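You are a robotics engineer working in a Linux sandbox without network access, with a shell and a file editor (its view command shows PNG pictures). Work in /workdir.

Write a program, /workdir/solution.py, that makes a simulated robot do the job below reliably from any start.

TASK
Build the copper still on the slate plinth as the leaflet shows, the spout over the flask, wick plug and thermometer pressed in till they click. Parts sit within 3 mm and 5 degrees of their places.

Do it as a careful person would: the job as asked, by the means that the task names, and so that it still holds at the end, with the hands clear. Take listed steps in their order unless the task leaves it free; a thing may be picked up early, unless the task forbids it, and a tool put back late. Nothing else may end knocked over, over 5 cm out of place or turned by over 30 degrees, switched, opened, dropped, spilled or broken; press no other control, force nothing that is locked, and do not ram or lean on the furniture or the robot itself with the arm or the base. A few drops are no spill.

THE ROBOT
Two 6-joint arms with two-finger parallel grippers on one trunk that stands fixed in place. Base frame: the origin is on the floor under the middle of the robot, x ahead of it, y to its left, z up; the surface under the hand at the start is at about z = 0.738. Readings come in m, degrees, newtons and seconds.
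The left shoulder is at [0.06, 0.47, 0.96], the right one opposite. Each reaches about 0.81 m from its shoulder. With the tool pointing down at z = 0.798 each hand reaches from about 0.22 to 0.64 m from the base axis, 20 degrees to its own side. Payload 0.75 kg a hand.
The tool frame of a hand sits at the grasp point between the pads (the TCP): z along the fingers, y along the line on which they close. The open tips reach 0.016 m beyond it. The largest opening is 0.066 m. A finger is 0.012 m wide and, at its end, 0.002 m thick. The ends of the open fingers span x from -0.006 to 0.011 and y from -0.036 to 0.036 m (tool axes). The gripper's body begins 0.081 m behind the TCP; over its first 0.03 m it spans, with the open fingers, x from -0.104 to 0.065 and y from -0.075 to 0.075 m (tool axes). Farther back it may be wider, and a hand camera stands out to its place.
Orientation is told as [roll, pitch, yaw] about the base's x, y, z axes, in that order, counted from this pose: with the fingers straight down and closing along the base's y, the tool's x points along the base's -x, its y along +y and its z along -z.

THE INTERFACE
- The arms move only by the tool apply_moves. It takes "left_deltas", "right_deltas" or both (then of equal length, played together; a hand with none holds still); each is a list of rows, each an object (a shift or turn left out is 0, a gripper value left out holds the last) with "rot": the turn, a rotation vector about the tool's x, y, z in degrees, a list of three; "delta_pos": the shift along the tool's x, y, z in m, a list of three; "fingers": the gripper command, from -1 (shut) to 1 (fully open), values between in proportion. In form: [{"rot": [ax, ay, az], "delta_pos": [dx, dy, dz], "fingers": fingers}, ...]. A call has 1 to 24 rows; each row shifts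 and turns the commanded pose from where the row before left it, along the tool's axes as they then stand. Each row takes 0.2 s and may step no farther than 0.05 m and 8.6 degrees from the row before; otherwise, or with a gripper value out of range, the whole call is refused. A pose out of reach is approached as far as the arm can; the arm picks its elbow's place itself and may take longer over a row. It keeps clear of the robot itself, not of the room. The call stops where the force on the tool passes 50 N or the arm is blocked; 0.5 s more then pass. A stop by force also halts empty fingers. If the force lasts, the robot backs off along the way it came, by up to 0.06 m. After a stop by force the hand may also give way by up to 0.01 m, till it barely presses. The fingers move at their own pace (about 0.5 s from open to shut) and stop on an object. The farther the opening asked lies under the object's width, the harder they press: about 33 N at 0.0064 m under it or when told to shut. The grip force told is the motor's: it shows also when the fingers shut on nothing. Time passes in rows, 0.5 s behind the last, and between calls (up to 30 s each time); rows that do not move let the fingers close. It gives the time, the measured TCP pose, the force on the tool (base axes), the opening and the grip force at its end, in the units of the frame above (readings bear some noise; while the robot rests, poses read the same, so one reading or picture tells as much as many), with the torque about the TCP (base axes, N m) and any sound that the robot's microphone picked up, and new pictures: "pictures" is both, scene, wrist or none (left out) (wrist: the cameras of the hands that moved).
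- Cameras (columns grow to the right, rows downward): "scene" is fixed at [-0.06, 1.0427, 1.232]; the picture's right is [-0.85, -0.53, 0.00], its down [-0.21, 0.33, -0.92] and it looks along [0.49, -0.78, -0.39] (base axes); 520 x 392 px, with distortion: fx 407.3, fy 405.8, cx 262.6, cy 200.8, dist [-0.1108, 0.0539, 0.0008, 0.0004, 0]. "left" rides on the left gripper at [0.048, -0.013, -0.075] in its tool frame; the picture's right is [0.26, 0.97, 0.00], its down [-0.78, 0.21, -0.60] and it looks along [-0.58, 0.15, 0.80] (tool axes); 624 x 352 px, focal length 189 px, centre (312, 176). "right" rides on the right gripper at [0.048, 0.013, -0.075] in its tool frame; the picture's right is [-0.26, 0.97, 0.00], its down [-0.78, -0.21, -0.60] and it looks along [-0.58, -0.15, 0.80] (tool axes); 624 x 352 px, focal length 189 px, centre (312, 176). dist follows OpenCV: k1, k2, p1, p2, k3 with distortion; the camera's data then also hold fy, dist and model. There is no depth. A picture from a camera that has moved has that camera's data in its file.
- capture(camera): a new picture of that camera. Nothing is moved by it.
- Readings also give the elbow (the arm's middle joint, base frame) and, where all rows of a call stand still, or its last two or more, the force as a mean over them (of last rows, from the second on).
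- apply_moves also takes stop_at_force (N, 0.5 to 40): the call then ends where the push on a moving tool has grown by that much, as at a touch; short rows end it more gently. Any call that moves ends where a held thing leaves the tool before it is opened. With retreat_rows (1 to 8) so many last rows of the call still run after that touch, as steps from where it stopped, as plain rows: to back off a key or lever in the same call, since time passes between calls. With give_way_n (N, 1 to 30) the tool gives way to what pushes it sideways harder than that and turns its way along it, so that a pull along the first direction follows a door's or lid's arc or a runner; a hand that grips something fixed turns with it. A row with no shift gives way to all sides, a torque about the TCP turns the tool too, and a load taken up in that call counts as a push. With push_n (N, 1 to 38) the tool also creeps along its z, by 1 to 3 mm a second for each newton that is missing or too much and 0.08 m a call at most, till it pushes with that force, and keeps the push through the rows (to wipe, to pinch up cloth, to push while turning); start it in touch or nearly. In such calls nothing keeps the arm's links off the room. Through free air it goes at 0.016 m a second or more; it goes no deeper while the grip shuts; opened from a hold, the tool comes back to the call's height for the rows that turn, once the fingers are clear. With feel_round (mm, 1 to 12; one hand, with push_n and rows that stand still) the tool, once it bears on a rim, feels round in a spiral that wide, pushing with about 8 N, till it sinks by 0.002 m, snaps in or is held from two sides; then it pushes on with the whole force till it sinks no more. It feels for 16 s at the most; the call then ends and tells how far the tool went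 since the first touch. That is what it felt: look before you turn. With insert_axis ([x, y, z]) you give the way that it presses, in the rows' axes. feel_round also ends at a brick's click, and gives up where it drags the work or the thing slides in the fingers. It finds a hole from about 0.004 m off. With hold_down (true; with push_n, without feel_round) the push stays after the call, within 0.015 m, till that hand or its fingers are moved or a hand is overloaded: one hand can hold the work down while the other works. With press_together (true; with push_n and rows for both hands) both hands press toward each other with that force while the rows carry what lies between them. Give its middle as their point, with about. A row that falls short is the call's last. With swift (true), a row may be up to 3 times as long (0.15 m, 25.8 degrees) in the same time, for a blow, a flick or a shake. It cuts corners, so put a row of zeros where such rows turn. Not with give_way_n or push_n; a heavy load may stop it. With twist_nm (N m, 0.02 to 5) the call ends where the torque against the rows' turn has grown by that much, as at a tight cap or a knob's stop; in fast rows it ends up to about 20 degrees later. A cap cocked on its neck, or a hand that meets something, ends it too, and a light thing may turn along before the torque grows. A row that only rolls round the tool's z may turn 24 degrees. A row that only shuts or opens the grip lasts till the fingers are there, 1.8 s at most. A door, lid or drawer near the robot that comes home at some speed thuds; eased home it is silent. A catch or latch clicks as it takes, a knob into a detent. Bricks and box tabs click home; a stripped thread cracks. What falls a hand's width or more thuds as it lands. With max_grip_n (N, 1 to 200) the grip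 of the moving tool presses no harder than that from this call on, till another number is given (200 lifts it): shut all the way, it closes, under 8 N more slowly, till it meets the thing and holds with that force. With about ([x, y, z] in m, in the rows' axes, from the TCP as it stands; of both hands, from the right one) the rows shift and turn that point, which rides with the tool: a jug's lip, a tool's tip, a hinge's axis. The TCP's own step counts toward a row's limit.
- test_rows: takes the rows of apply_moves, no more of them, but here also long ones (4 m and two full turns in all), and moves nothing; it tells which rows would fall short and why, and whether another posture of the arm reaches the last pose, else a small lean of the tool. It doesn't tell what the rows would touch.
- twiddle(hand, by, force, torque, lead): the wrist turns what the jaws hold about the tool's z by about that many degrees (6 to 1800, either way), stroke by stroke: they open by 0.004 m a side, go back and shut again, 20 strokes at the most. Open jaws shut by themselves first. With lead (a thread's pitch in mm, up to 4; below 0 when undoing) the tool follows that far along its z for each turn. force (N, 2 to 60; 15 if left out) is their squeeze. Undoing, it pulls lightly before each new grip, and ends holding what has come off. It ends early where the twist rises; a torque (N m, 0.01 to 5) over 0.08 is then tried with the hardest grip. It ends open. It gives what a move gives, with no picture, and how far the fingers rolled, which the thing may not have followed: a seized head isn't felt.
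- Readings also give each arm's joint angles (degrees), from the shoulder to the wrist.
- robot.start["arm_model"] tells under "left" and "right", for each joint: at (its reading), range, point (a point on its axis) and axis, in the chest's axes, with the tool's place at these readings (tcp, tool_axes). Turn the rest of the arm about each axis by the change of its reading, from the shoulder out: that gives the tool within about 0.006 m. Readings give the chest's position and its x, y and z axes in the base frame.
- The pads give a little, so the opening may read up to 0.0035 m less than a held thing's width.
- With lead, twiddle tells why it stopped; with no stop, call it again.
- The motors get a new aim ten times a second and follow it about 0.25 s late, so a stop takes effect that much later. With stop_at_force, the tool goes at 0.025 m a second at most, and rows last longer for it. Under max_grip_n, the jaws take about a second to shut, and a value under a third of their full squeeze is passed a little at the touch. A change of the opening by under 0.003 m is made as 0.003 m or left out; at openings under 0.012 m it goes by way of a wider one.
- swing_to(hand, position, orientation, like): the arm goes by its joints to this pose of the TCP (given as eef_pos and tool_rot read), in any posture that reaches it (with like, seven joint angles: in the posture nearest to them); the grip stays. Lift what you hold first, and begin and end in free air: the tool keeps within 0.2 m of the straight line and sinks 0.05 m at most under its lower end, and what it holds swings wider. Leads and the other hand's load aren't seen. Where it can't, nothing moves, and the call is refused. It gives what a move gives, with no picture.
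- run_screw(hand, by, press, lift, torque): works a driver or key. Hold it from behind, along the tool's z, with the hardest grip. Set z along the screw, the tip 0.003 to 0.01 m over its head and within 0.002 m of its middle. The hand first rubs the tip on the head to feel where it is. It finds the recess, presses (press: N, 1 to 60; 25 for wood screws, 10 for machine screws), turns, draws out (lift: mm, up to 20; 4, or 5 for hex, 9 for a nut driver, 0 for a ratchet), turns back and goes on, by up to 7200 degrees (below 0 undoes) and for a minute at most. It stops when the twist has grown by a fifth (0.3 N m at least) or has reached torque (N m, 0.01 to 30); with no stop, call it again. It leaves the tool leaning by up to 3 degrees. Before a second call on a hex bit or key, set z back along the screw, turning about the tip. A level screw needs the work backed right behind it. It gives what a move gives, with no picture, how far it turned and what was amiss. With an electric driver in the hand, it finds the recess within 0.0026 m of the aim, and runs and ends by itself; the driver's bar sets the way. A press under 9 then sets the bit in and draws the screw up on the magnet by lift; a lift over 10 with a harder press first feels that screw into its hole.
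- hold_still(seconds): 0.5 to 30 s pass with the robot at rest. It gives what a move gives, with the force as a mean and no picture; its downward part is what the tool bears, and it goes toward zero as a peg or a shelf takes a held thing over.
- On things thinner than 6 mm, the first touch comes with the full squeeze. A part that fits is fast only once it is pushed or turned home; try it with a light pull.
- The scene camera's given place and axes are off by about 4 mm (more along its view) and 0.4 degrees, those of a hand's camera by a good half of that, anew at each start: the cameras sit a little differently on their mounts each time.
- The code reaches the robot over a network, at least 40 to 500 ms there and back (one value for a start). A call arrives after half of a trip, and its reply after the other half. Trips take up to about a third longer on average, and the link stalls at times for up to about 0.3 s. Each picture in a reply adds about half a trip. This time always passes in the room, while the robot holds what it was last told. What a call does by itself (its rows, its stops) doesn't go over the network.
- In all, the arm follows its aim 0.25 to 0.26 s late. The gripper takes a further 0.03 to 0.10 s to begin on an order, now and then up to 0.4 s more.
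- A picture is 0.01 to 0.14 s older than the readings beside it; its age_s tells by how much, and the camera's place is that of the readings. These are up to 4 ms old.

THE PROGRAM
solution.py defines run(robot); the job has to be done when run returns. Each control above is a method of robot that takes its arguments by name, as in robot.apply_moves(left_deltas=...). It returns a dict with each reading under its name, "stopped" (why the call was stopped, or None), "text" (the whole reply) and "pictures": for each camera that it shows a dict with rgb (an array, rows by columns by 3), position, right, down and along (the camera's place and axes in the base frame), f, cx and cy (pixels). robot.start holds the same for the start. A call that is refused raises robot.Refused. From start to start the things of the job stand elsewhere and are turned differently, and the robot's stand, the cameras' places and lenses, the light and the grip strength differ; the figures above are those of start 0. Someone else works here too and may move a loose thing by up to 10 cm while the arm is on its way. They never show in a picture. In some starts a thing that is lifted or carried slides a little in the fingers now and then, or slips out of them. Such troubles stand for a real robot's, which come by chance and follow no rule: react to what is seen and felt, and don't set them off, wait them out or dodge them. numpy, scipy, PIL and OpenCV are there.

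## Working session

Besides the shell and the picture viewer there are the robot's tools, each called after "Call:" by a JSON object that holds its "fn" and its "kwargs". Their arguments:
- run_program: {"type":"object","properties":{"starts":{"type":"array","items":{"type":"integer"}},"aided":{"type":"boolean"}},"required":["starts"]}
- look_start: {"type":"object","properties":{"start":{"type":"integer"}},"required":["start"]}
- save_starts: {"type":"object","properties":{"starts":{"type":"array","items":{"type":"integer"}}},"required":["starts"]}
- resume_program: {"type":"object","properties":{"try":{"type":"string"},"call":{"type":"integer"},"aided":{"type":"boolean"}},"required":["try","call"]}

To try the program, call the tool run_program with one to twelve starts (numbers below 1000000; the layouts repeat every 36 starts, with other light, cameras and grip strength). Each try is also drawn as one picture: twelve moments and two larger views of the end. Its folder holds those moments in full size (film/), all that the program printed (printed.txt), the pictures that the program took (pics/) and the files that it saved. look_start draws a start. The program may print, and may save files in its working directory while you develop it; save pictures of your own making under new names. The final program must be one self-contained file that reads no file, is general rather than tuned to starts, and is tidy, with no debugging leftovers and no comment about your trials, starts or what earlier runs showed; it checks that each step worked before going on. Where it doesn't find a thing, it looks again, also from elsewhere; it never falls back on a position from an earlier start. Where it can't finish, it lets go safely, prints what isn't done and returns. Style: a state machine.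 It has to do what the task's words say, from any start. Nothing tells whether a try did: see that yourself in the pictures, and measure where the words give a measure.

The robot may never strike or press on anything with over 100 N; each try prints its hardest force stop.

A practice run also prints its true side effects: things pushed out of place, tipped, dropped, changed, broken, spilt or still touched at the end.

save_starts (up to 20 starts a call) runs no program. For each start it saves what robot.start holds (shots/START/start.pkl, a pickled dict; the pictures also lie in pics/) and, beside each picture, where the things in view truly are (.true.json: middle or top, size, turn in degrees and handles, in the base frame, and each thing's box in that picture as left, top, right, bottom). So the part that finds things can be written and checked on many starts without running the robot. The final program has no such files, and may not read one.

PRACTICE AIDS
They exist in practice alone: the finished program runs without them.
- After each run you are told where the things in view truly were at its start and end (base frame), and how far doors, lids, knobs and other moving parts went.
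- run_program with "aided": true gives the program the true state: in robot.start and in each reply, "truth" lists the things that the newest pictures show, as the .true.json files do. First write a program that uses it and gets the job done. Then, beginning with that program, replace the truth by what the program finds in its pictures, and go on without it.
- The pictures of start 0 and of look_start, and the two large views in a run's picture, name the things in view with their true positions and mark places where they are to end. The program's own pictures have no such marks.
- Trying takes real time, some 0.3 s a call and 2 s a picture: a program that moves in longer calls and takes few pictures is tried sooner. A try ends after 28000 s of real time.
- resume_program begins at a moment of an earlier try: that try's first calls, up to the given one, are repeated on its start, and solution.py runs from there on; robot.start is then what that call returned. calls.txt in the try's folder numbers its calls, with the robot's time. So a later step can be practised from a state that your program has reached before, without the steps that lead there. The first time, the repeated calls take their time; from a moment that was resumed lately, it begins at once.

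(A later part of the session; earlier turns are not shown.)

```bash
cd /workdir && grep -v "no ck" runs/013_start18/printed.txt | sed 's/np.float64(\([0-9.]*\))/\1/g' | cut -c1-190
```

```text
survey  call 0 t=0 real=0
mount True [ 3.   0.1 -5.4]
mount True [ 6.3  2.2 -4.9]
   look 9 l 0.2s 
   look 12 l 0.2s 
   look 15 l 0.1s 
   look 18 l 0.1s leaf(0.26,366,7)
   look 21 l 0.1s 
   look 24 l 0.1s 
left errors [ 0.2  0.1 -0.8 -0.4  0.7  5.2 -0.1  0.1 -0.1  0.2  0.   0.4] [-1.4  0.2  2. ]
   look 28 r 0.1s plin(0.29,51,7)
   look 31 r 0.2s 
   look 34 r 0.2s 
   look 37 r 0.1s 
   look 40 r 0.2s 
   look 43 r 0.1s 
right errors [ 1.3 -0.4  0.3 -3.6  0.3  2.8  0.1  0.   0.1 -0.3 -0.1 -0.1] [2.9 1.9 0.9]
unknown []
choose  call 44 t=54 real=41
approach burner call 44 t=54 real=41 right final=True cost=2.0 q=[ 47.  28. 113.  14.  50.  37.]
   travel r 1 -> [ 47.  22. 111.  13.  57.  40.] off [ 0.5 -0.1 -1.2  0.1  0.2  1.5]
   look 47 r 0.2s plin(0.52,391,5) burn(0.6,239,2) wick(0.25,56,1) | err vs plin [ 0.6 -0.2  2. ] tilt 0.0/[0]
grasp burner call 47 t=59 real=44
   look 49 r 0.1s plin(0.58,444,8) burn(0.53,258,2) | err vs plin [ 0.6 -0.3  2.1] tilt 0.0/[0]
   settle 3x [-0.1  0.8  0.5] [ 0.2  0.2 -0.2]
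   settle 2x [-0.5 -0.7  0.6] [-0.   0.2  0. ]
lift burner call 56 t=70 real=50
   look 58 r 0.2s plin(0.62,336,4) burn(0.51,249,1) | err vs plin [ 0.8 -0.6  1.9] tilt 1.5/[2]
carry burner call 58 t=72 real=53
   travel r 1 -> [ 47.  53.  51.  15.  73. 102.] off [ 0.   0.2  0.4 -0.1  0.2 -0.4]
   look 60 r 0.2s plin(0.6,430,1) burn(0.48,245,2) | err vs plin [ 0.  -0.9  2.2] tilt 0.9/[1]
align burner call 60 t=75 real=56
   travel l 1 -> [-69.  28.  98.  50.  41. -25.] off [-0.9  0.5 -1.1  1.2  0.6 -1.7]
   look 62 l 0.2s plin(0.55,611,3) burn(0.51,99,7) | err vs plin [ 0.4 -0.8  3. ] tilt 0.8/[1]
   settle 1x [ 0.5 -0.2  0.6] [-0.2 -0.3 -0.3]
   look 65 r 0.2s plin(0.58,450,2) burn(0.49,250,2) | err vs plin [0.6 0.1 3.4] tilt 0.1/[0]
   look 66 l 0.2s plin(0.58,561,2) burn(0.54,106,2) | err vs plin [0.4 0.1 3.1] tilt 0.4/[0]
   settle 0x [0.8 0.4 0.5] [ 0.3 -0.3  0.1]
   look 68 r 0.2s plin(0.59,406,1) coil(0.28,312,6) burn(0.49,249,1) | err vs plin [ 0.4 -0.4  2.5] tilt 0.5/[0]
   look 69 l 0.2s plin(0.58,559,2) burn(0.55,116,1) | err vs plin [ 0.4 -0.3  2.5] tilt 0.4/[0]
   settle 4x [ 0.2 -0.6  0.7] [0.2 0.1 0.2]
insert burner call 73 t=92 real=71
   line 74 miss [-1.  -1.8 -8.7] [-0.6  0.2 -0.3] lead [-0.1  0.3  1.6  0.1 -1.4 -0.1] F [-0.6 -3.4  9.5]
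   line 75 miss [ -1.3  -1.8 -10.2] [-0.7  0.2 -0.3] lead [ 0.2  0.4  1.6 -0.2 -1.5  0.4] F [-2.3 -3.6 14.9]
   lowered to 6.3
align burner call 76 t=96 real=74
   travel l 1 -> [-69.  29.  99.  50.  41. -24.] off [-0.7  0.6  0.   1.6  0.7 -0.8]
   look 78 l 0.2s plin(0.58,571,2) burn(0.58,105,2) cool(0.24,87,0) | err vs plin [ 0.8 -0.1  2.6] tilt 0.5/[1]
   settle 1x [-0.1  0.7 -0.2] [-0.2  0.1 -0.2]
   look 81 r 0.1s plin(0.57,443,1) burn(0.51,249,1) | err vs plin [ 0.3 -0.8  2.8] tilt 0.3/[1]
   look 82 l 0.2s plin(0.57,556,1) burn(0.54,112,1) cool(0.25,86,0) | err vs plin [ 0.1 -0.8  2.6] tilt 0.0/[1]
   settle 1x [-0.  -0.  -0.2] [-0.  -0.2  0. ]
   look 85 r 0.1s plin(0.56,411,2) burn(0.51,246,1) | err vs plin [ 0.1 -0.9  3.1] tilt 0.2/[1]
   look 86 l 0.2s plin(0.56,551,1) burn(0.52,120,0) cool(0.26,88,0) | err vs plin [ 0.1 -1.   3.1] tilt 0.3/[1]
   settle 0x [ 0.   0.1 -1.1] [ 0.2 -0.2 -0. ]
insert burner call 86 t=103 real=83
   line 87 miss [-1.9 -1.8 -6.7] [-0.8  0.3 -0.4] lead [ 0.3  0.2  1.7 -0.2 -1.3  0.4] F [ 0.7 -2.2 11.8]
   line 88 miss [ -1.9  -1.9 -10.4] [-0.8  0.3 -0.4] lead [ 0.3  0.6  1.6 -0.4 -1.5  0.6] F [-2.4 -6.3 13.7]
   lowered to 6.3
align burner call 89 t=108 real=87
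   travel l 1 -> [-68.  29.  99.  49.  41. -23.] off [ 0.   0.5 -0.4 -0.1  0.4  0.5]
   look 91 l 0.2s plin(0.57,568,7) burn(0.53,115,1) | err vs plin [ 0.  -0.2  2.1] tilt 0.7/[1]
   settle 2x [ 0.2 -0.1 -0.2] [-0.1  0.2 -0.1]
   look 95 r 0.1s plin(0.6,436,0) burn(0.51,247,1) | err vs plin [-0.  -0.9  2.7] tilt 0.3/[1]
   look 96 l 0.2s plin(0.57,534,4) burn(0.58,117,2) | err vs plin [-0.1 -0.8  2.6] tilt 0.1/[1]
   settle 3x [-0.1 -0.6 -0.9] [-0.2 -0.5  0. ]
   look 101 r 0.1s plin(0.58,430,0) coil(0.27,301,7) burn(0.52,246,1) | err vs plin [ 0.2 -0.4  2. ] tilt 0.4/[1]
   look 102 l 0.2s plin(0.58,536,2) burn(0.57,110,1) | err vs plin [ 0.2 -0.2  2.1] tilt 0.6/[1]
   settle 7x [0.6 0.7 1.1] [ 0.3 -0.6 -0.1]
   look 110 r 0.1s plin(0.58,403,1) burn(0.51,248,1) | err vs plin [ 0.5 -0.6  3.1] tilt 0.6/[1]
   look 111 l 0.2s plin(0.58,529,2) burn(0.49,113,4) | err vs plin [-2.3  4.   4.6] tilt 3.9/[1]
   settle 6x [-0.5 -0.6 -1.1] [-0.1  0.2 -0.1]
   look 118 r 0.2s plin(0.56,419,0) burn(0.5,254,14) | err vs plin [-0.1 -0.7  3. ] tilt 1.3/[4]
   look 119 l 0.2s plin(0.57,541,2) burn(0.5,110,1) | err vs plin [-0.  -0.9  2.8] tilt 1.7/[4]
   settle 3x [ 0.6 -0.1  1. ] [ 0.9 -0.1 -0. ]
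   look 123 r 0.1s plin(0.56,431,1) burn(0.48,254,3) | err vs plin [-0.4  0.2  2.4] tilt 0.5/[3]
   look 124 l 0.2s plin(0.6,534,2) burn(0.46,122,2) | err vs plin [-0.5  0.4  2.3] tilt 0.4/[3]
insert burner call 124 t=141 real=118
   line 125 miss [-0.6 -1.3 -7.8] [ 0.   0.3 -0.4] lead [-0.2 -0.2  1.8  0.5 -2.  -0.5] F [-4.4 -5.6  4.9]
   line 126 miss [ -1.1  -1.5 -10. ] [-0.2  0.3 -0.5] lead [-0.1  0.   1.9  0.4 -2.1 -0.4] F [-7.3 -9.7 14.6]
   lowered to 5.5
align burner call 127 t=147 real=122
   travel l 1 -> [-68.  29.  99.  48.  40. -22.] off [ 0.1  0.5  0.  -0.3 -0.4  1. ]
   look 129 l 0.2s plin(0.59,580,1) burn(0.57,109,0) cool(0.27,77,0) | err vs plin [0.3 0.8 2.5] tilt 0.2/[3]
   settle 2x [0.6 0.2 0.5] [-0.3  0.   0.1]
   look 133 r 0.1s plin(0.54,435,3) burn(0.49,256,2) | err vs plin [0.5 0.8 3.3] tilt 0.7/[2]
   look 134 l 0.2s plin(0.6,575,1) burn(0.62,114,0) | err vs plin [0.4 0.8 3.2] tilt 0.6/[2]
   settle 2x [-0.9 -0.4  1.1] [-0.   0.1 -0.1]
   look 138 r 0.1s plin(0.56,412,1) burn(0.51,254,1) | err vs plin [-0.1  0.7  3.3] tilt 0.2/[3]
   look 139 l 0.2s plin(0.6,573,1) burn(0.55,124,0) | err vs plin [-0.   0.7  3.2] tilt 0.2/[3]
   settle 4x [ 0.4 -0.  -0.2] [ 0.2 -0.3 -0.3]
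insert burner call 143 t=162 real=137
   line 144 miss [-0.5 -1.3 -3.1] [-0.1  0.2 -0. ] lead [ 0.  -0.4  1.7  0.2 -0.9 -0.3] F [ 0.5 -0.4  3. ]
   line 145 miss [-0.5 -1.4 -4.8] [-0.2  0.2 -0. ] lead [-0.1 -0.3  1.7  0.2 -1.1 -0.3] F [ 1.  -1.   2.9]
   line 146 miss [-0.6 -1.4 -6.3] [-0.2  0.2 -0. ] lead [-0.1 -0.1  1.8  0.2 -1.3 -0.4] F [-0.7 -1.3  3.9]
   lowered to 1.8
release burner call 146 t=166 real=140
check burner call 149 t=170 real=142
   look 150 r 0.2s plin(0.6,523,1) burn(0.47,238,7) | err vs plin [0.6 0.4 4. ] tilt 1.0/[0]
   look 151 l 0.2s plin(0.6,614,1) burn(0.55,134,2) | err vs plin [0.6 0.4 3.2] tilt 1.3/[0]
   travel l 1 -> [  2. -46. 126.  -2.  69.   2.] off [ 1.8 -1.2  0.7 -1.8 -0.5  1.7]
choose burner call 152 t=176 real=146
approach flask call 152 t=176 real=146 right final=True cost=0.8 q=[-10.  16. 122.  -0.  42.   5.]
   travel r 1 -> [-10.   9. 121.   1.  49.   4.] off [ 0.2 -1.4  0.8  1.5 -0.  -1. ]
   look 155 r 0.2s flas(0.63,94,6) | err vs plin [ 2.5 -0.6  3.6] tilt 0.1/[0]
grasp flask call 155 t=181 real=150
   look 157 r 0.1s flas(0.65,103,5) | err vs plin [ 2.5 -0.9  3.6] tilt 0.2/[0]
   settle 1x [ 0.2 -0.4  0.2] [ 0.1  0.2 -0.4]
   settle 3x [0.  0.3 0.9] [0.3 0.2 0.1]
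lift flask call 163 t=191 real=155
   look 165 r 0.1s flas(0.69,67,2) | err vs plin [ 1.8 -0.6  3.2] tilt 0.6/[1]
carry flask call 165 t=192 real=157
   travel r 3 -> [37. 26. 91.  0. 63.  6.] off [ 0.4 -0.4 -0.1 -0.3 -0.2  0.1]
   look 169 r 0.2s plin(0.59,488,1) flas(0.75,65,0) wick(0.27,65,0) | err vs plin [ 1.8 -0.1  2.7] tilt 0.9/[1]
align flask call 169 t=198 real=163
   travel l 1 -> [-50.  50.  68. -56.  35.  50.] off [-0.  -0.3 -0.1  2.7  0.1 -2.6]
   look 171 l 0.2s plin(0.53,516,13) flas(0.56,67,0) | err vs plin [ 1.8 -0.2  3. ] tilt 0.9/[1]
   settle 1x [ 0.4 -0.   1.5] [ 0.5 -0.1  0.2]
   look 174 r 0.1s plin(0.64,443,4) flas(0.72,67,1) | err vs plin [ 1.1 -0.4  2.8] tilt 0.5/[0]
   look 175 l 0.2s plin(0.55,464,6) flas(0.69,65,1) | err vs plin [ 1.  -0.6  3. ] tilt 0.6/[0]
   settle 2x [0.5 0.4 0.3] [ 0.3 -0.  -0.1]
   look 179 r 0.1s plin(0.66,423,2) flas(0.74,68,1) | err vs plin [0.5 0.1 3.5] tilt 0.3/[0]
   look 180 l 0.2s plin(0.53,460,3) flas(0.68,63,0) | err vs plin [0.6 0.1 3.6] tilt 0.2/[0]
   settle 3x [-0.1 -0.   0.8] [0.3 0.  0.1]
insert flask call 183 t=216 real=182
   line 184 miss [-0.9 -0.4 -6.8] [0.1 0.2 0.1] lead [-0.3  0.6  1.3 -0.1 -1.6 -0.3] F [-4.7 -3.7 14.3]
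   line 185 miss [-0.9  0.  -5.5] [0.  0.  0.1] lead [-0.1  0.4  1.2 -0.3 -1.5 -0. ] F [-5.8 -3.8 15.3]
   lowered to 1.0
release flask call 185 t=219 real=184
check flask call 188 t=223 real=187
   look 189 r 0.2s plin(0.68,399,2) flas(0.69,80,0) | err vs plin [0.1 0.2 3.5] tilt 0.6/[0]
   look 190 l 0.2s plin(0.55,464,1) flas(0.67,84,2) | err vs plin [-0.3  1.9  5.2] tilt 6.3/[0]
   travel l 1 -> [ -1. -45. 125.  -2.  70.   1.] off [-0.9 -0.1 -0.4 -1.8  0.2  1.1]
choose flask call 191 t=229 real=191
approach flask call 191 t=229 real=191 right final=True cost=0.9 q=[33. 29. 95.  8. 55. -1.]
   travel r 1 -> [34. 25. 93.  7. 61.  1.] off [ 0.1 -0.1 -0.1 -0.5 -0.2  0.6]
   look 194 r 0.2s plin(0.63,440,2) flas(0.61,78,3) | err vs plin [-3.2  3.6  4.8] tilt 4.6/[0]
grasp flask call 194 t=231 real=193
   look 196 r 0.1s plin(0.69,375,6) flas(0.57,74,1) | err vs plin [-3.2  3.7  4.4] tilt 4.7/[0]
   settle 3x [-0.2  1.  -0.3] [ 0.6 -0.4 -0.1]
   settle 1x [-0.1 -0.1  0.2] [-0.  -0.1 -0.1]
lift flask call 202 t=241 real=198
   look 204 r 0.2s plin(0.63,394,3) leaf(0.29,66,8) flas(0.59,73,4) | err vs plin [-5.2  0.4  4. ] tilt 6.2/[0]
carry flask call 204 t=243 real=201
   travel r 1 -> [36. 23. 96.  2. 57. -3.] off [ 0.1 -0.1  0.3  0.2  0.  -0.1]
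   look 206 r 0.2s plin(0.64,419,6) flas(0.42,72,1) wick(0.27,65,0) | err vs plin [-1.8  0.2  2.8] tilt 0.5/[6]
align flask call 206 t=245 real=204
   travel l 1 -> [-50.  50.  68. -58.  35.  51.] off [-0.1 -0.  -0.1  0.2 -0.  -0.6]
   look 208 l 0.2s plin(0.52,526,8) flas(0.58,66,2) | err vs plin [2.4 3.2 3.9] tilt 6.0/[6]
   settle 1x [-0.5  0.3  0.2] [ 0.3 -0.2 -0.2]
   look 211 r 0.2s plin(0.68,401,2) flas(0.76,67,9) wick(0.25,67,1) | err vs plin [-0.1 -0.2  4.1] tilt 2.3/[3]
   look 212 l 0.2s plin(0.52,476,1) flas(0.67,59,0) | err vs plin [-0.1 -0.3  4.3] tilt 2.4/[3]
   settle 0x [-0.4  0.3 -0.5] [0.1 0.2 0. ]
   look 214 r 0.1s plin(0.66,429,1) flas(0.77,70,1) wick(0.28,64,3) | err vs plin [ 0.4 -0.1  4.2] tilt 0.2/[1]
   look 215 l 0.1s plin(0.51,463,1) flas(0.72,62,0) | err vs plin [ 0.4 -0.1  4.3] tilt 0.2/[1]
   settle 7x [-0.7 -0.5 -0.4] [-0.1  0.4 -0. ]
insert flask call 222 t=265 real=226
   line 223 miss [-0.2 -0.4 -3. ] [ 0.   0.3 -0.1] lead [-0.3  0.6  0.4 -0.2 -0.3 -0.3] F [-0.3 -0.2  9.2]
   line 224 miss [-0.7 -0.3 -4.6] [-0.1  0.5 -0. ] lead [-0.3  0.8  0.4 -0.2 -0.3 -0.3] F [-0.9 -0.6 13.2]
   line 225 miss [-0.7 -0.3 -6.1] [-0.1  0.5 -0. ] lead [-0.3  1.   0.4 -0.2 -0.5 -0.3] F [-4.2 -4.3 13.3]
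   lowered to 1.6
release flask call 225 t=269 real=230
check flask call 228 t=273 real=234
   look 229 r 0.2s plin(0.69,298,3) flas(0.63,95,4) | err vs plin [ 0.  -0.5  3.9] tilt 0.7/[0]
   look 230 l 0.2s plin(0.5,469,5) flas(0.66,90,2) | err vs plin [-0.3  1.4  5.6] tilt 6.3/[0]
   travel l 1 -> [  0. -45. 125.  -0.  70.   0.] off [ 0.1  0.4  0.2 -0.  -0.2  0.2]
choose flask call 231 t=279 real=237
approach flask call 231 t=279 real=237 right final=True cost=0.9 q=[33. 28. 96.  7. 54. -1.]
   travel r 1 -> [33. 24. 93.  6. 60. -0.] off [-0.1  0.1 -0.3 -0.3  0.1 -0.3]
   look 234 r 0.2s plin(0.63,457,4) flas(0.57,82,13) | err vs plin [-0.2 -0.2  5.6] tilt 1.6/[0]
grasp flask call 234 t=281 real=239
   look 236 r 0.2s plin(0.67,478,3) flas(0.68,86,4) | err vs plin [-0.2 -0.4  5.2] tilt 1.2/[0]
   settle 3x [-0.2  0.4 -0.1] [ 0.4 -0.2 -0. ]
   settle 1x [ 0.2 -0.5  0.5] [ 0.3 -0.1  0.2]
lift flask call 242 t=291 real=244
   look 244 r 0.2s plin(0.6,482,7) flas(0.73,70,3) | err vs plin [ 0.1 -0.7  5.1] tilt 0.6/[1]
carry flask call 244 t=293 real=247
   travel r 1 -> [36. 26. 90.  1. 64.  6.] off [-0.2 -0.2 -0.2 -0.1  0.4  0.3]
   look 246 r 0.1s plin(0.6,482,2) flas(0.75,68,1) | err vs plin [-0.1 -0.7  4.4] tilt 0.4/[1]
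align flask call 246 t=295 real=249
   travel l 1 -> [-50.  50.  69. -59.  35.  53.] off [-0.  -0.2  0.3 -0.2 -0.1  0.6]
   look 248 l 0.2s plin(0.52,516,8) flas(0.58,66,1) | err vs plin [ 0.1 -0.7  4. ] tilt 0.4/[1]
   settle 3x [ 0.4 -0.7  1.1] [ 0.2 -0.3 -0.1]
   look 253 r 0.1s plin(0.67,416,2) flas(0.81,67,1) | err vs plin [-0.5 -0.9  4. ] tilt 0.4/[0]
   look 254 l 0.1s plin(0.53,482,3) flas(0.73,66,0) | err vs plin [-0.5 -0.9  3.9] tilt 0.5/[0]
   settle 1x [-0.1 -0.7 -0. ] [-0.   0.1  0. ]
   look 257 r 0.1s plin(0.63,434,3) flas(0.8,67,0) | err vs plin [-0.1 -1.   3.6] tilt 0.3/[1]
   look 258 l 0.1s plin(0.51,474,3) flas(0.7,64,0) | err vs plin [-0.  -1.   3.5] tilt 0.2/[1]
   settle 1x [0.2 0.  0.2] [0.1 0.1 0.3]
insert flask call 259 t=312 real=263
   line 260 miss [-1.1 -0.1 -3.4] [-0.1  0.4  0.1] lead [-0.2  0.7  0.9 -0.2 -0.4 -0.3] F [-1.4 -1.4  8.6]
   line 261 miss [-1.2 -0.1 -4.7] [-0.1  0.4  0.1] lead [-0.2  0.8  0.9 -0.2 -0.6 -0.2] F [-0.9 -1.9 10.3]
   line 262 miss [-1.3 -0.1 -6.2] [-0.1  0.4  0. ] lead [-0.2  0.9  1.  -0.2 -0.8 -0.1] F [-1.7 -2.6 12.6]
   lowered to 1.6
release flask call 262 t=315 real=267
check flask call 265 t=320 real=270
   look 266 r 0.2s plin(0.68,402,1) flas(0.63,84,1) | err vs plin [ 0.2 -0.5  3.5] tilt 0.4/[0]
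   look 267 l 0.2s plin(0.53,462,3) flas(0.63,94,2) | err vs plin [-0.4  0.5  5.3] tilt 6.2/[0]
   travel l 1 -> [  0. -45. 125.  -0.  69.   0.] off [ 0.2  0.1  0.2 -0.2 -0.7  0.1]
choose flask call 268 t=326 real=274
approach flask call 268 t=326 real=274 right final=True cost=0.9 q=[33. 28. 95.  7. 55. -1.]
   travel r 1 -> [33. 25. 93.  6. 61.  1.] off [ 0.   0.1  0.2 -0.7 -0.   0.5]
   look 271 r 0.2s plin(0.65,414,7) flas(0.64,97,19) | err vs plin [-0.4 -0.7  5.5] tilt 0.8/[0]
grasp flask call 271 t=328 real=276
   look 273 r 0.2s plin(0.68,470,2) flas(0.63,79,4) | err vs plin [-0.5 -1.   5.2] tilt 0.5/[0]
   settle 4x [ 0.2 -0.4  0. ] [-0.5 -0.8  0.1]
   settle 1x [ 0.2 -0.   0.8] [ 0.3 -0.2 -0.2]
lift flask call 280 t=339 real=282
   look 282 r 0.2s plin(0.62,479,2) flas(0.72,67,2) | err vs plin [-0.4 -1.3  5. ] tilt 0.5/[1]
carry flask call 282 t=341 real=285
   travel r 1 -> [36. 26. 90.  1. 64.  6.] off [-0.   0.1 -0.1 -0.   0.3  0.4]
   look 284 r 0.1s plin(0.61,473,3) flas(0.73,66,0) | err vs plin [-0.1 -1.2  4.6] tilt 0.1/[0]
align flask call 284 t=342 real=287
   travel l 1 -> [-50.  51.  68. -58.  35.  52.] off [ 0.2  0.6 -0.5  0.2  0.2 -0.1]
   look 286 l 0.2s plin(0.49,467,6) flas(0.52,65,1) | err vs plin [ 0.1 -1.2  4.3] tilt 0.1/[0]
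   settle 0x [ 0.  -0.6 -0.9] [ 0.1 -0.  -0.3]
   look 288 r 0.1s plin(0.67,395,3) flas(0.79,71,1) | err vs plin [-0.3 -1.1  4.5] tilt 0.1/[0]
   look 289 l 0.1s plin(0.48,422,3) flas(0.69,66,1) | err vs plin [-0.2 -1.   4.3] tilt 0.2/[0]
   settle 0x [-0.4  0.1 -0.2] [-0.   0.1 -0.3]
   look 291 r 0.1s plin(0.65,417,5) flas(0.78,70,1) | err vs plin [-0.  -0.   3.5] tilt 0.2/[0]
   look 292 l 0.1s plin(0.52,467,1) flas(0.73,62,0) | err vs plin [-0.1 -0.   3.5] tilt 0.2/[0]
   settle 0x [ 0.2  0.4 -0.9] [ 0.  -0.2 -0.3]
insert flask call 292 t=352 real=298
   line 293 miss [-0.4 -0.  -2. ] [-0.1 -0.1  0.1] lead [ 0.1  0.2  1.3 -0.4 -1.   0.4] F [ 0.2 -0.1  5.2]
   line 294 miss [-1.   0.1 -4. ] [-0.1  0.1  0. ] lead [ 0.1  0.4  1.4 -0.3 -1.1  0.4] F [ 0.2 -1.7 12.2]
   line 295 miss [-1.1  0.1 -5.5] [-0.1  0.1  0. ] lead [ 0.1  0.5  1.4 -0.3 -1.3  0.4] F [-1.7 -2.5 14. ]
   lowered to 1.0
release flask call 295 t=357 real=302
check flask call 298 t=362 real=305
   look 299 r 0.2s plin(0.69,384,1) flas(0.67,90,0) | err vs plin [-1.  -0.9  3.6] tilt 0.5/[0]
   look 300 l 0.2s plin(0.51,461,1) flas(0.57,77,1) | err vs plin [-1.  -1.1  4. ] tilt 0.4/[0]
   travel l 1 -> [  0. -45. 125.   0.  71.   0.] off [ 0.1 -0.3 -0.5  0.   1.   0.5]
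choose flask call 301 t=368 real=308
approach pillar call 301 t=368 real=308 right final=True cost=1.0 q=[ 40.   5. 134.  -0.  42.  -5.]
   travel r 1 -> [ 40.  -2. 131.  -0.  50.  -5.] off [-0.4 -0.3 -0.1 -0.1 -0.7 -0.5]
   look 304 r 0.2s plin(0.73,379,6) pill(0.72,303,12) | err vs plin [-0.7 -2.8  3.7] tilt 0.4/[0]
grasp pillar call 304 t=371 real=311
   look 306 r 0.1s plin(0.68,414,9) pill(0.67,340,6) flas(0.29,78,1) | err vs plin [-0.7 -2.6  3.7] tilt 0.4/[0]
   settle 2x [-0.3 -0.4 -1.1] [-0.4  1.  -0.2]
   settle 2x [ 0.3 -0.7 -0.5] [-0.3 -0.3 -0. ]
lift pillar call 312 t=381 real=315
   look 314 r 0.2s pill(0.58,319,1) plin(0.67,290,4) flas(0.29,73,0) | err vs plin [-0.8 -2.2  4.5] tilt 0.2/[0]
carry pillar call 314 t=383 real=317
   travel r 2 -> [43. 34. 73.  0. 73. -2.] off [-0.   0.5 -0.8  0.   0.5  0.2]
   look 317 r 0.2s pill(0.59,315,0) plin(0.62,320,6) wick(0.22,69,2) | err vs plin [ 0.2 -1.1  3.3] tilt 0.1/[0]
align pillar call 317 t=387 real=321
   travel l 1 -> [-54.  28.  93. -31.  28.  11.] off [-0.  -0.1  0.3 -0.3  0.   0.5]
   look 319 l 0.2s plin(0.65,570,0) coil(0.01,209,0) pill(0.57,168,4) | err vs plin [-0.7 -1.3  3.7] tilt 0.1/[0]
   settle 1x [-1.   0.2  1.4] [-0.1  0.3 -0.1]
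   look 322 r 0.2s pill(0.58,313,0) plin(0.67,286,7) coil(0.05,203,6) wick(0.22,80,0) | err vs plin [ 0.1 -0.4  3.6] tilt 0.4/[1]
   look 323 l 0.2s plin(0.65,534,2) coil(0.0,218,0) pill(0.57,148,2) | err vs plin [-0.1 -0.5  3.8] tilt 0.3/[1]
   settle 2x [-0.2 -0.2  0.4] [ 0.1 -0.1  0.3]
   look 327 r 0.2s pill(0.57,314,0) plin(0.62,326,7) coil(0.03,184,1) wick(0.23,79,1) | err vs plin [-0.4 -0.1  3.4] tilt 0.1/[0]
   look 328 l 0.2s plin(0.64,537,2) coil(0.01,207,0) pill(0.55,147,1) | err vs plin [-0.3 -0.1  3.6] tilt 0.1/[0]
   settle 0x [-0.3  0.  -0.7] [ 0.1 -0.1  0.4]
insert pillar call 328 t=400 real=334
   line 329 miss [-0.7  0.  -2.1] [0.1 0.2 0.1] lead [-0.1  0.   1.4 -0.1 -1.  -0.6] F [0.5 0.7 8.9]
   line 330 miss [-1.   0.  -4.2] [-0.1  0.1  0. ] lead [-0.1  0.2  1.4  0.  -1.1 -0.3] F [ 0.8  0.  12.9]
   line 331 miss [-1.1  0.  -5.7] [-0.3  0.2  0.1] lead [ 0.1  0.4  1.4 -0.1 -1.1  0.3] F [ 0.6 -1.5 14.4]
   lowered to 1.2
release pillar call 331 t=404 real=336
check pillar call 334 t=409 real=339
   look 335 r 0.2s coil(0.09,344,6) plin(0.69,296,1) pill(0.67,302,0) wick(0.26,65,1) | err vs plin [-0.9 -0.9  3.6] tilt 0.2/[0]
   look 336 l 0.2s plin(0.64,539,2) coil(0.01,210,0) pill(0.51,203,2) | err vs plin [-1.3 -1.   3.7] tilt 0.6/[0]
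   travel l 1 -> [ -1. -45. 125.   0.  69.  -1.] off [-0.7  0.4  0.2  0.1 -0.6 -1. ]
choose pillar call 337 t=414 real=343
approach wick call 337 t=414 real=344 right final=True cost=6.8 q=[   5.   49.   90.   65.   61. -131.]
   travel r 2 -> [   5.   43.   91.   63.   62. -127.] off [ 0.3 -0.1 -0.5  0.1 -0.4  0. ]
   look 341 r 0.3s wick(0.43,87,3) coil(0.01,61,0) | err vs plin [ 1.1 -1.   4.3] tilt 97.3/[90]
grasp wick call 341 t=422 real=348
   look 343 r 0.2s wick(0.48,82,7) | err vs plin [ 1.1 -0.9  4.3] tilt 96.8/[90]
   settle 3x [ 0.4 -0.4  0.9] [-0.4 -0.  -0.2]
   settle 1x [0.7 0.1 0.4] [ 0.  -0.2  0.1]
lift wick call 349 t=432 real=353
   look 351 r 0.2s coil(0.04,92,1) leaf(0.15,52,2) wick(0.59,45,6) | err vs plin [-3.5  2.3  0.5] tilt 84.4/[90]
carry wick call 351 t=433 real=355
   travel r 3 -> [ 63.  49.  59. -35.  69. -90.] off [-0.1  0.3 -0.5 -0.5  0.4  0.1]
   look 355 r 0.2s wick(0.58,36,3) burn(0.72,42,0) | err vs burn [  1.4  -0.4 -24.1] tilt 2.5/[175]
align wick call 355 t=442 real=361
   travel l 1 -> [-27.  53.  58. -49.  84.  82.] off [-0.  -0.3  0.  -0.7  0.8  0. ]
   look 357 l 0.2s coil(0.17,145,6) burn(0.53,124,3) leaf(0.19,86,8) | err vs burn [  1.4  -0.4 -24.1] tilt 2.5/[175]
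   settle 1x [ 0.6 -0.1  1.1] [0.2 0.4 0. ]
   look 360 r 0.2s burn(0.86,75,1) wick(0.54,36,0) | err vs burn [  0.4  -0.  -24.9] tilt 0.6/[173]
   look 361 l 0.2s coil(0.14,146,2) burn(0.51,127,3) leaf(0.2,84,7) | err vs burn [  0.4  -0.  -24.9] tilt 0.6/[173]
   settle 4x [-0.7  0.7 -1.1] [ 0.7 -0.2  0. ]
   look 367 r 0.2s burn(0.86,72,1) wick(0.57,36,0) | err vs burn [ -0.3   0.1 -25.4] tilt 0.9/[172]
   look 368 l 0.2s coil(0.12,147,1) burn(0.54,117,3) leaf(0.2,84,7) | err vs burn [ -0.3   0.1 -25.4] tilt 0.9/[172]
   settle 9x [ 0.7  1.3 -0.2] [ 0.3 -0.1  0.2]
   look 378 r 0.2s burn(0.85,74,2) wick(0.58,35,0) | err vs burn [ -0.7  -0.3 -25. ] tilt 0.4/[172]
   look 379 l 0.2s coil(0.14,148,1) burn(0.55,115,2) leaf(0.2,85,7) | err vs burn [ -0.6  -0.3 -25.1] tilt 0.4/[172]
   settle 9x [ 0.5 -0.1 -0.5] [-0.   0.2 -0. ]
insert wick call 388 t=479 real=394
   line 389 miss [-0.5 -0.3 -4.2] [-0.3  0.1 -0.1] lead [-0.1 -0.   0.9  0.1 -0.7  0.3] F [-1.3 -1.3  1.4]
   line 390 miss [-0.5 -0.3 -6.2] [-0.2  0.1 -0.2] lead [-0.   0.2  1.  -0.  -0.9  0.6] F [-3.7 -4.9  4.8]
   line 391 miss [-0.7 -0.6 -7.8] [-0.2  0.2 -0.2] lead [-0.   0.3  1.1  0.  -1.   0.7] F [-2.9 -2.8  7.1]
   lowered to 3.3
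press wick call 391 t=483 real=397
   push 392 [-0.  -0.1  0.3] [0.  0.2 0. ] lead [-0.1  1.3  1.6  1.  -1.   0.5] tau [ 0.   9.   2.8  1.2 -1.8  0.1] F [-5.2 -6.9 18.2]
   push 393 [-0.1 -0.2  0.5] [ 0.2  0.1 -0. ] lead [-0.1  2.2  2.4  1.8 -1.1  0.5] tau [ 0.2 13.   4.5  1.9 -2.2  0.2] F [-6.2 -8.9 25.6]
   push 394 [-0.2 -0.2  0.7] [ 0.2  0.1 -0.1] lead [-0.2  3.2  3.1  2.7 -1.2  0.6] tau [-0.1 19.1  8.8  3.1 -1.2  0.2] F [-3.5 -4.3 35. ]
   push 395 [-0.4 -0.4  1.1] [ 0.2  0.1 -0.2] lead [-0.2  4.2  3.8  3.5 -1.3  0.8] tau [-1.  27.7 14.9  4.6  0.   0.2] F [-0.1  3.2 48.5]
release wick call 396 t=489 real=404
check wick call 399 t=494 real=409
   look 400 r 0.2s burn(0.63,120,2) wick(0.5,57,2) | err vs burn [  0.9  -0.8 -19.5] tilt 3.6/[180]
   look 401 l 0.2s coil(0.15,147,5) leaf(0.2,85,7) burn(0.46,118,3) wick(0.33,47,7) | err vs burn [  0.5  -0.2 -25.2] tilt 2.7/[180]
   travel l 1 -> [  1. -45. 125.  -0.  69.   1.] off [ 0.6 -0.2  0.4 -0.  -1.2  0.8]
choose wick call 402 t=499 real=413
approach stove call 402 t=499 real=413 left final=True cost=2.5 q=[-41.  36.  88.  -2.  43.   5.]
```

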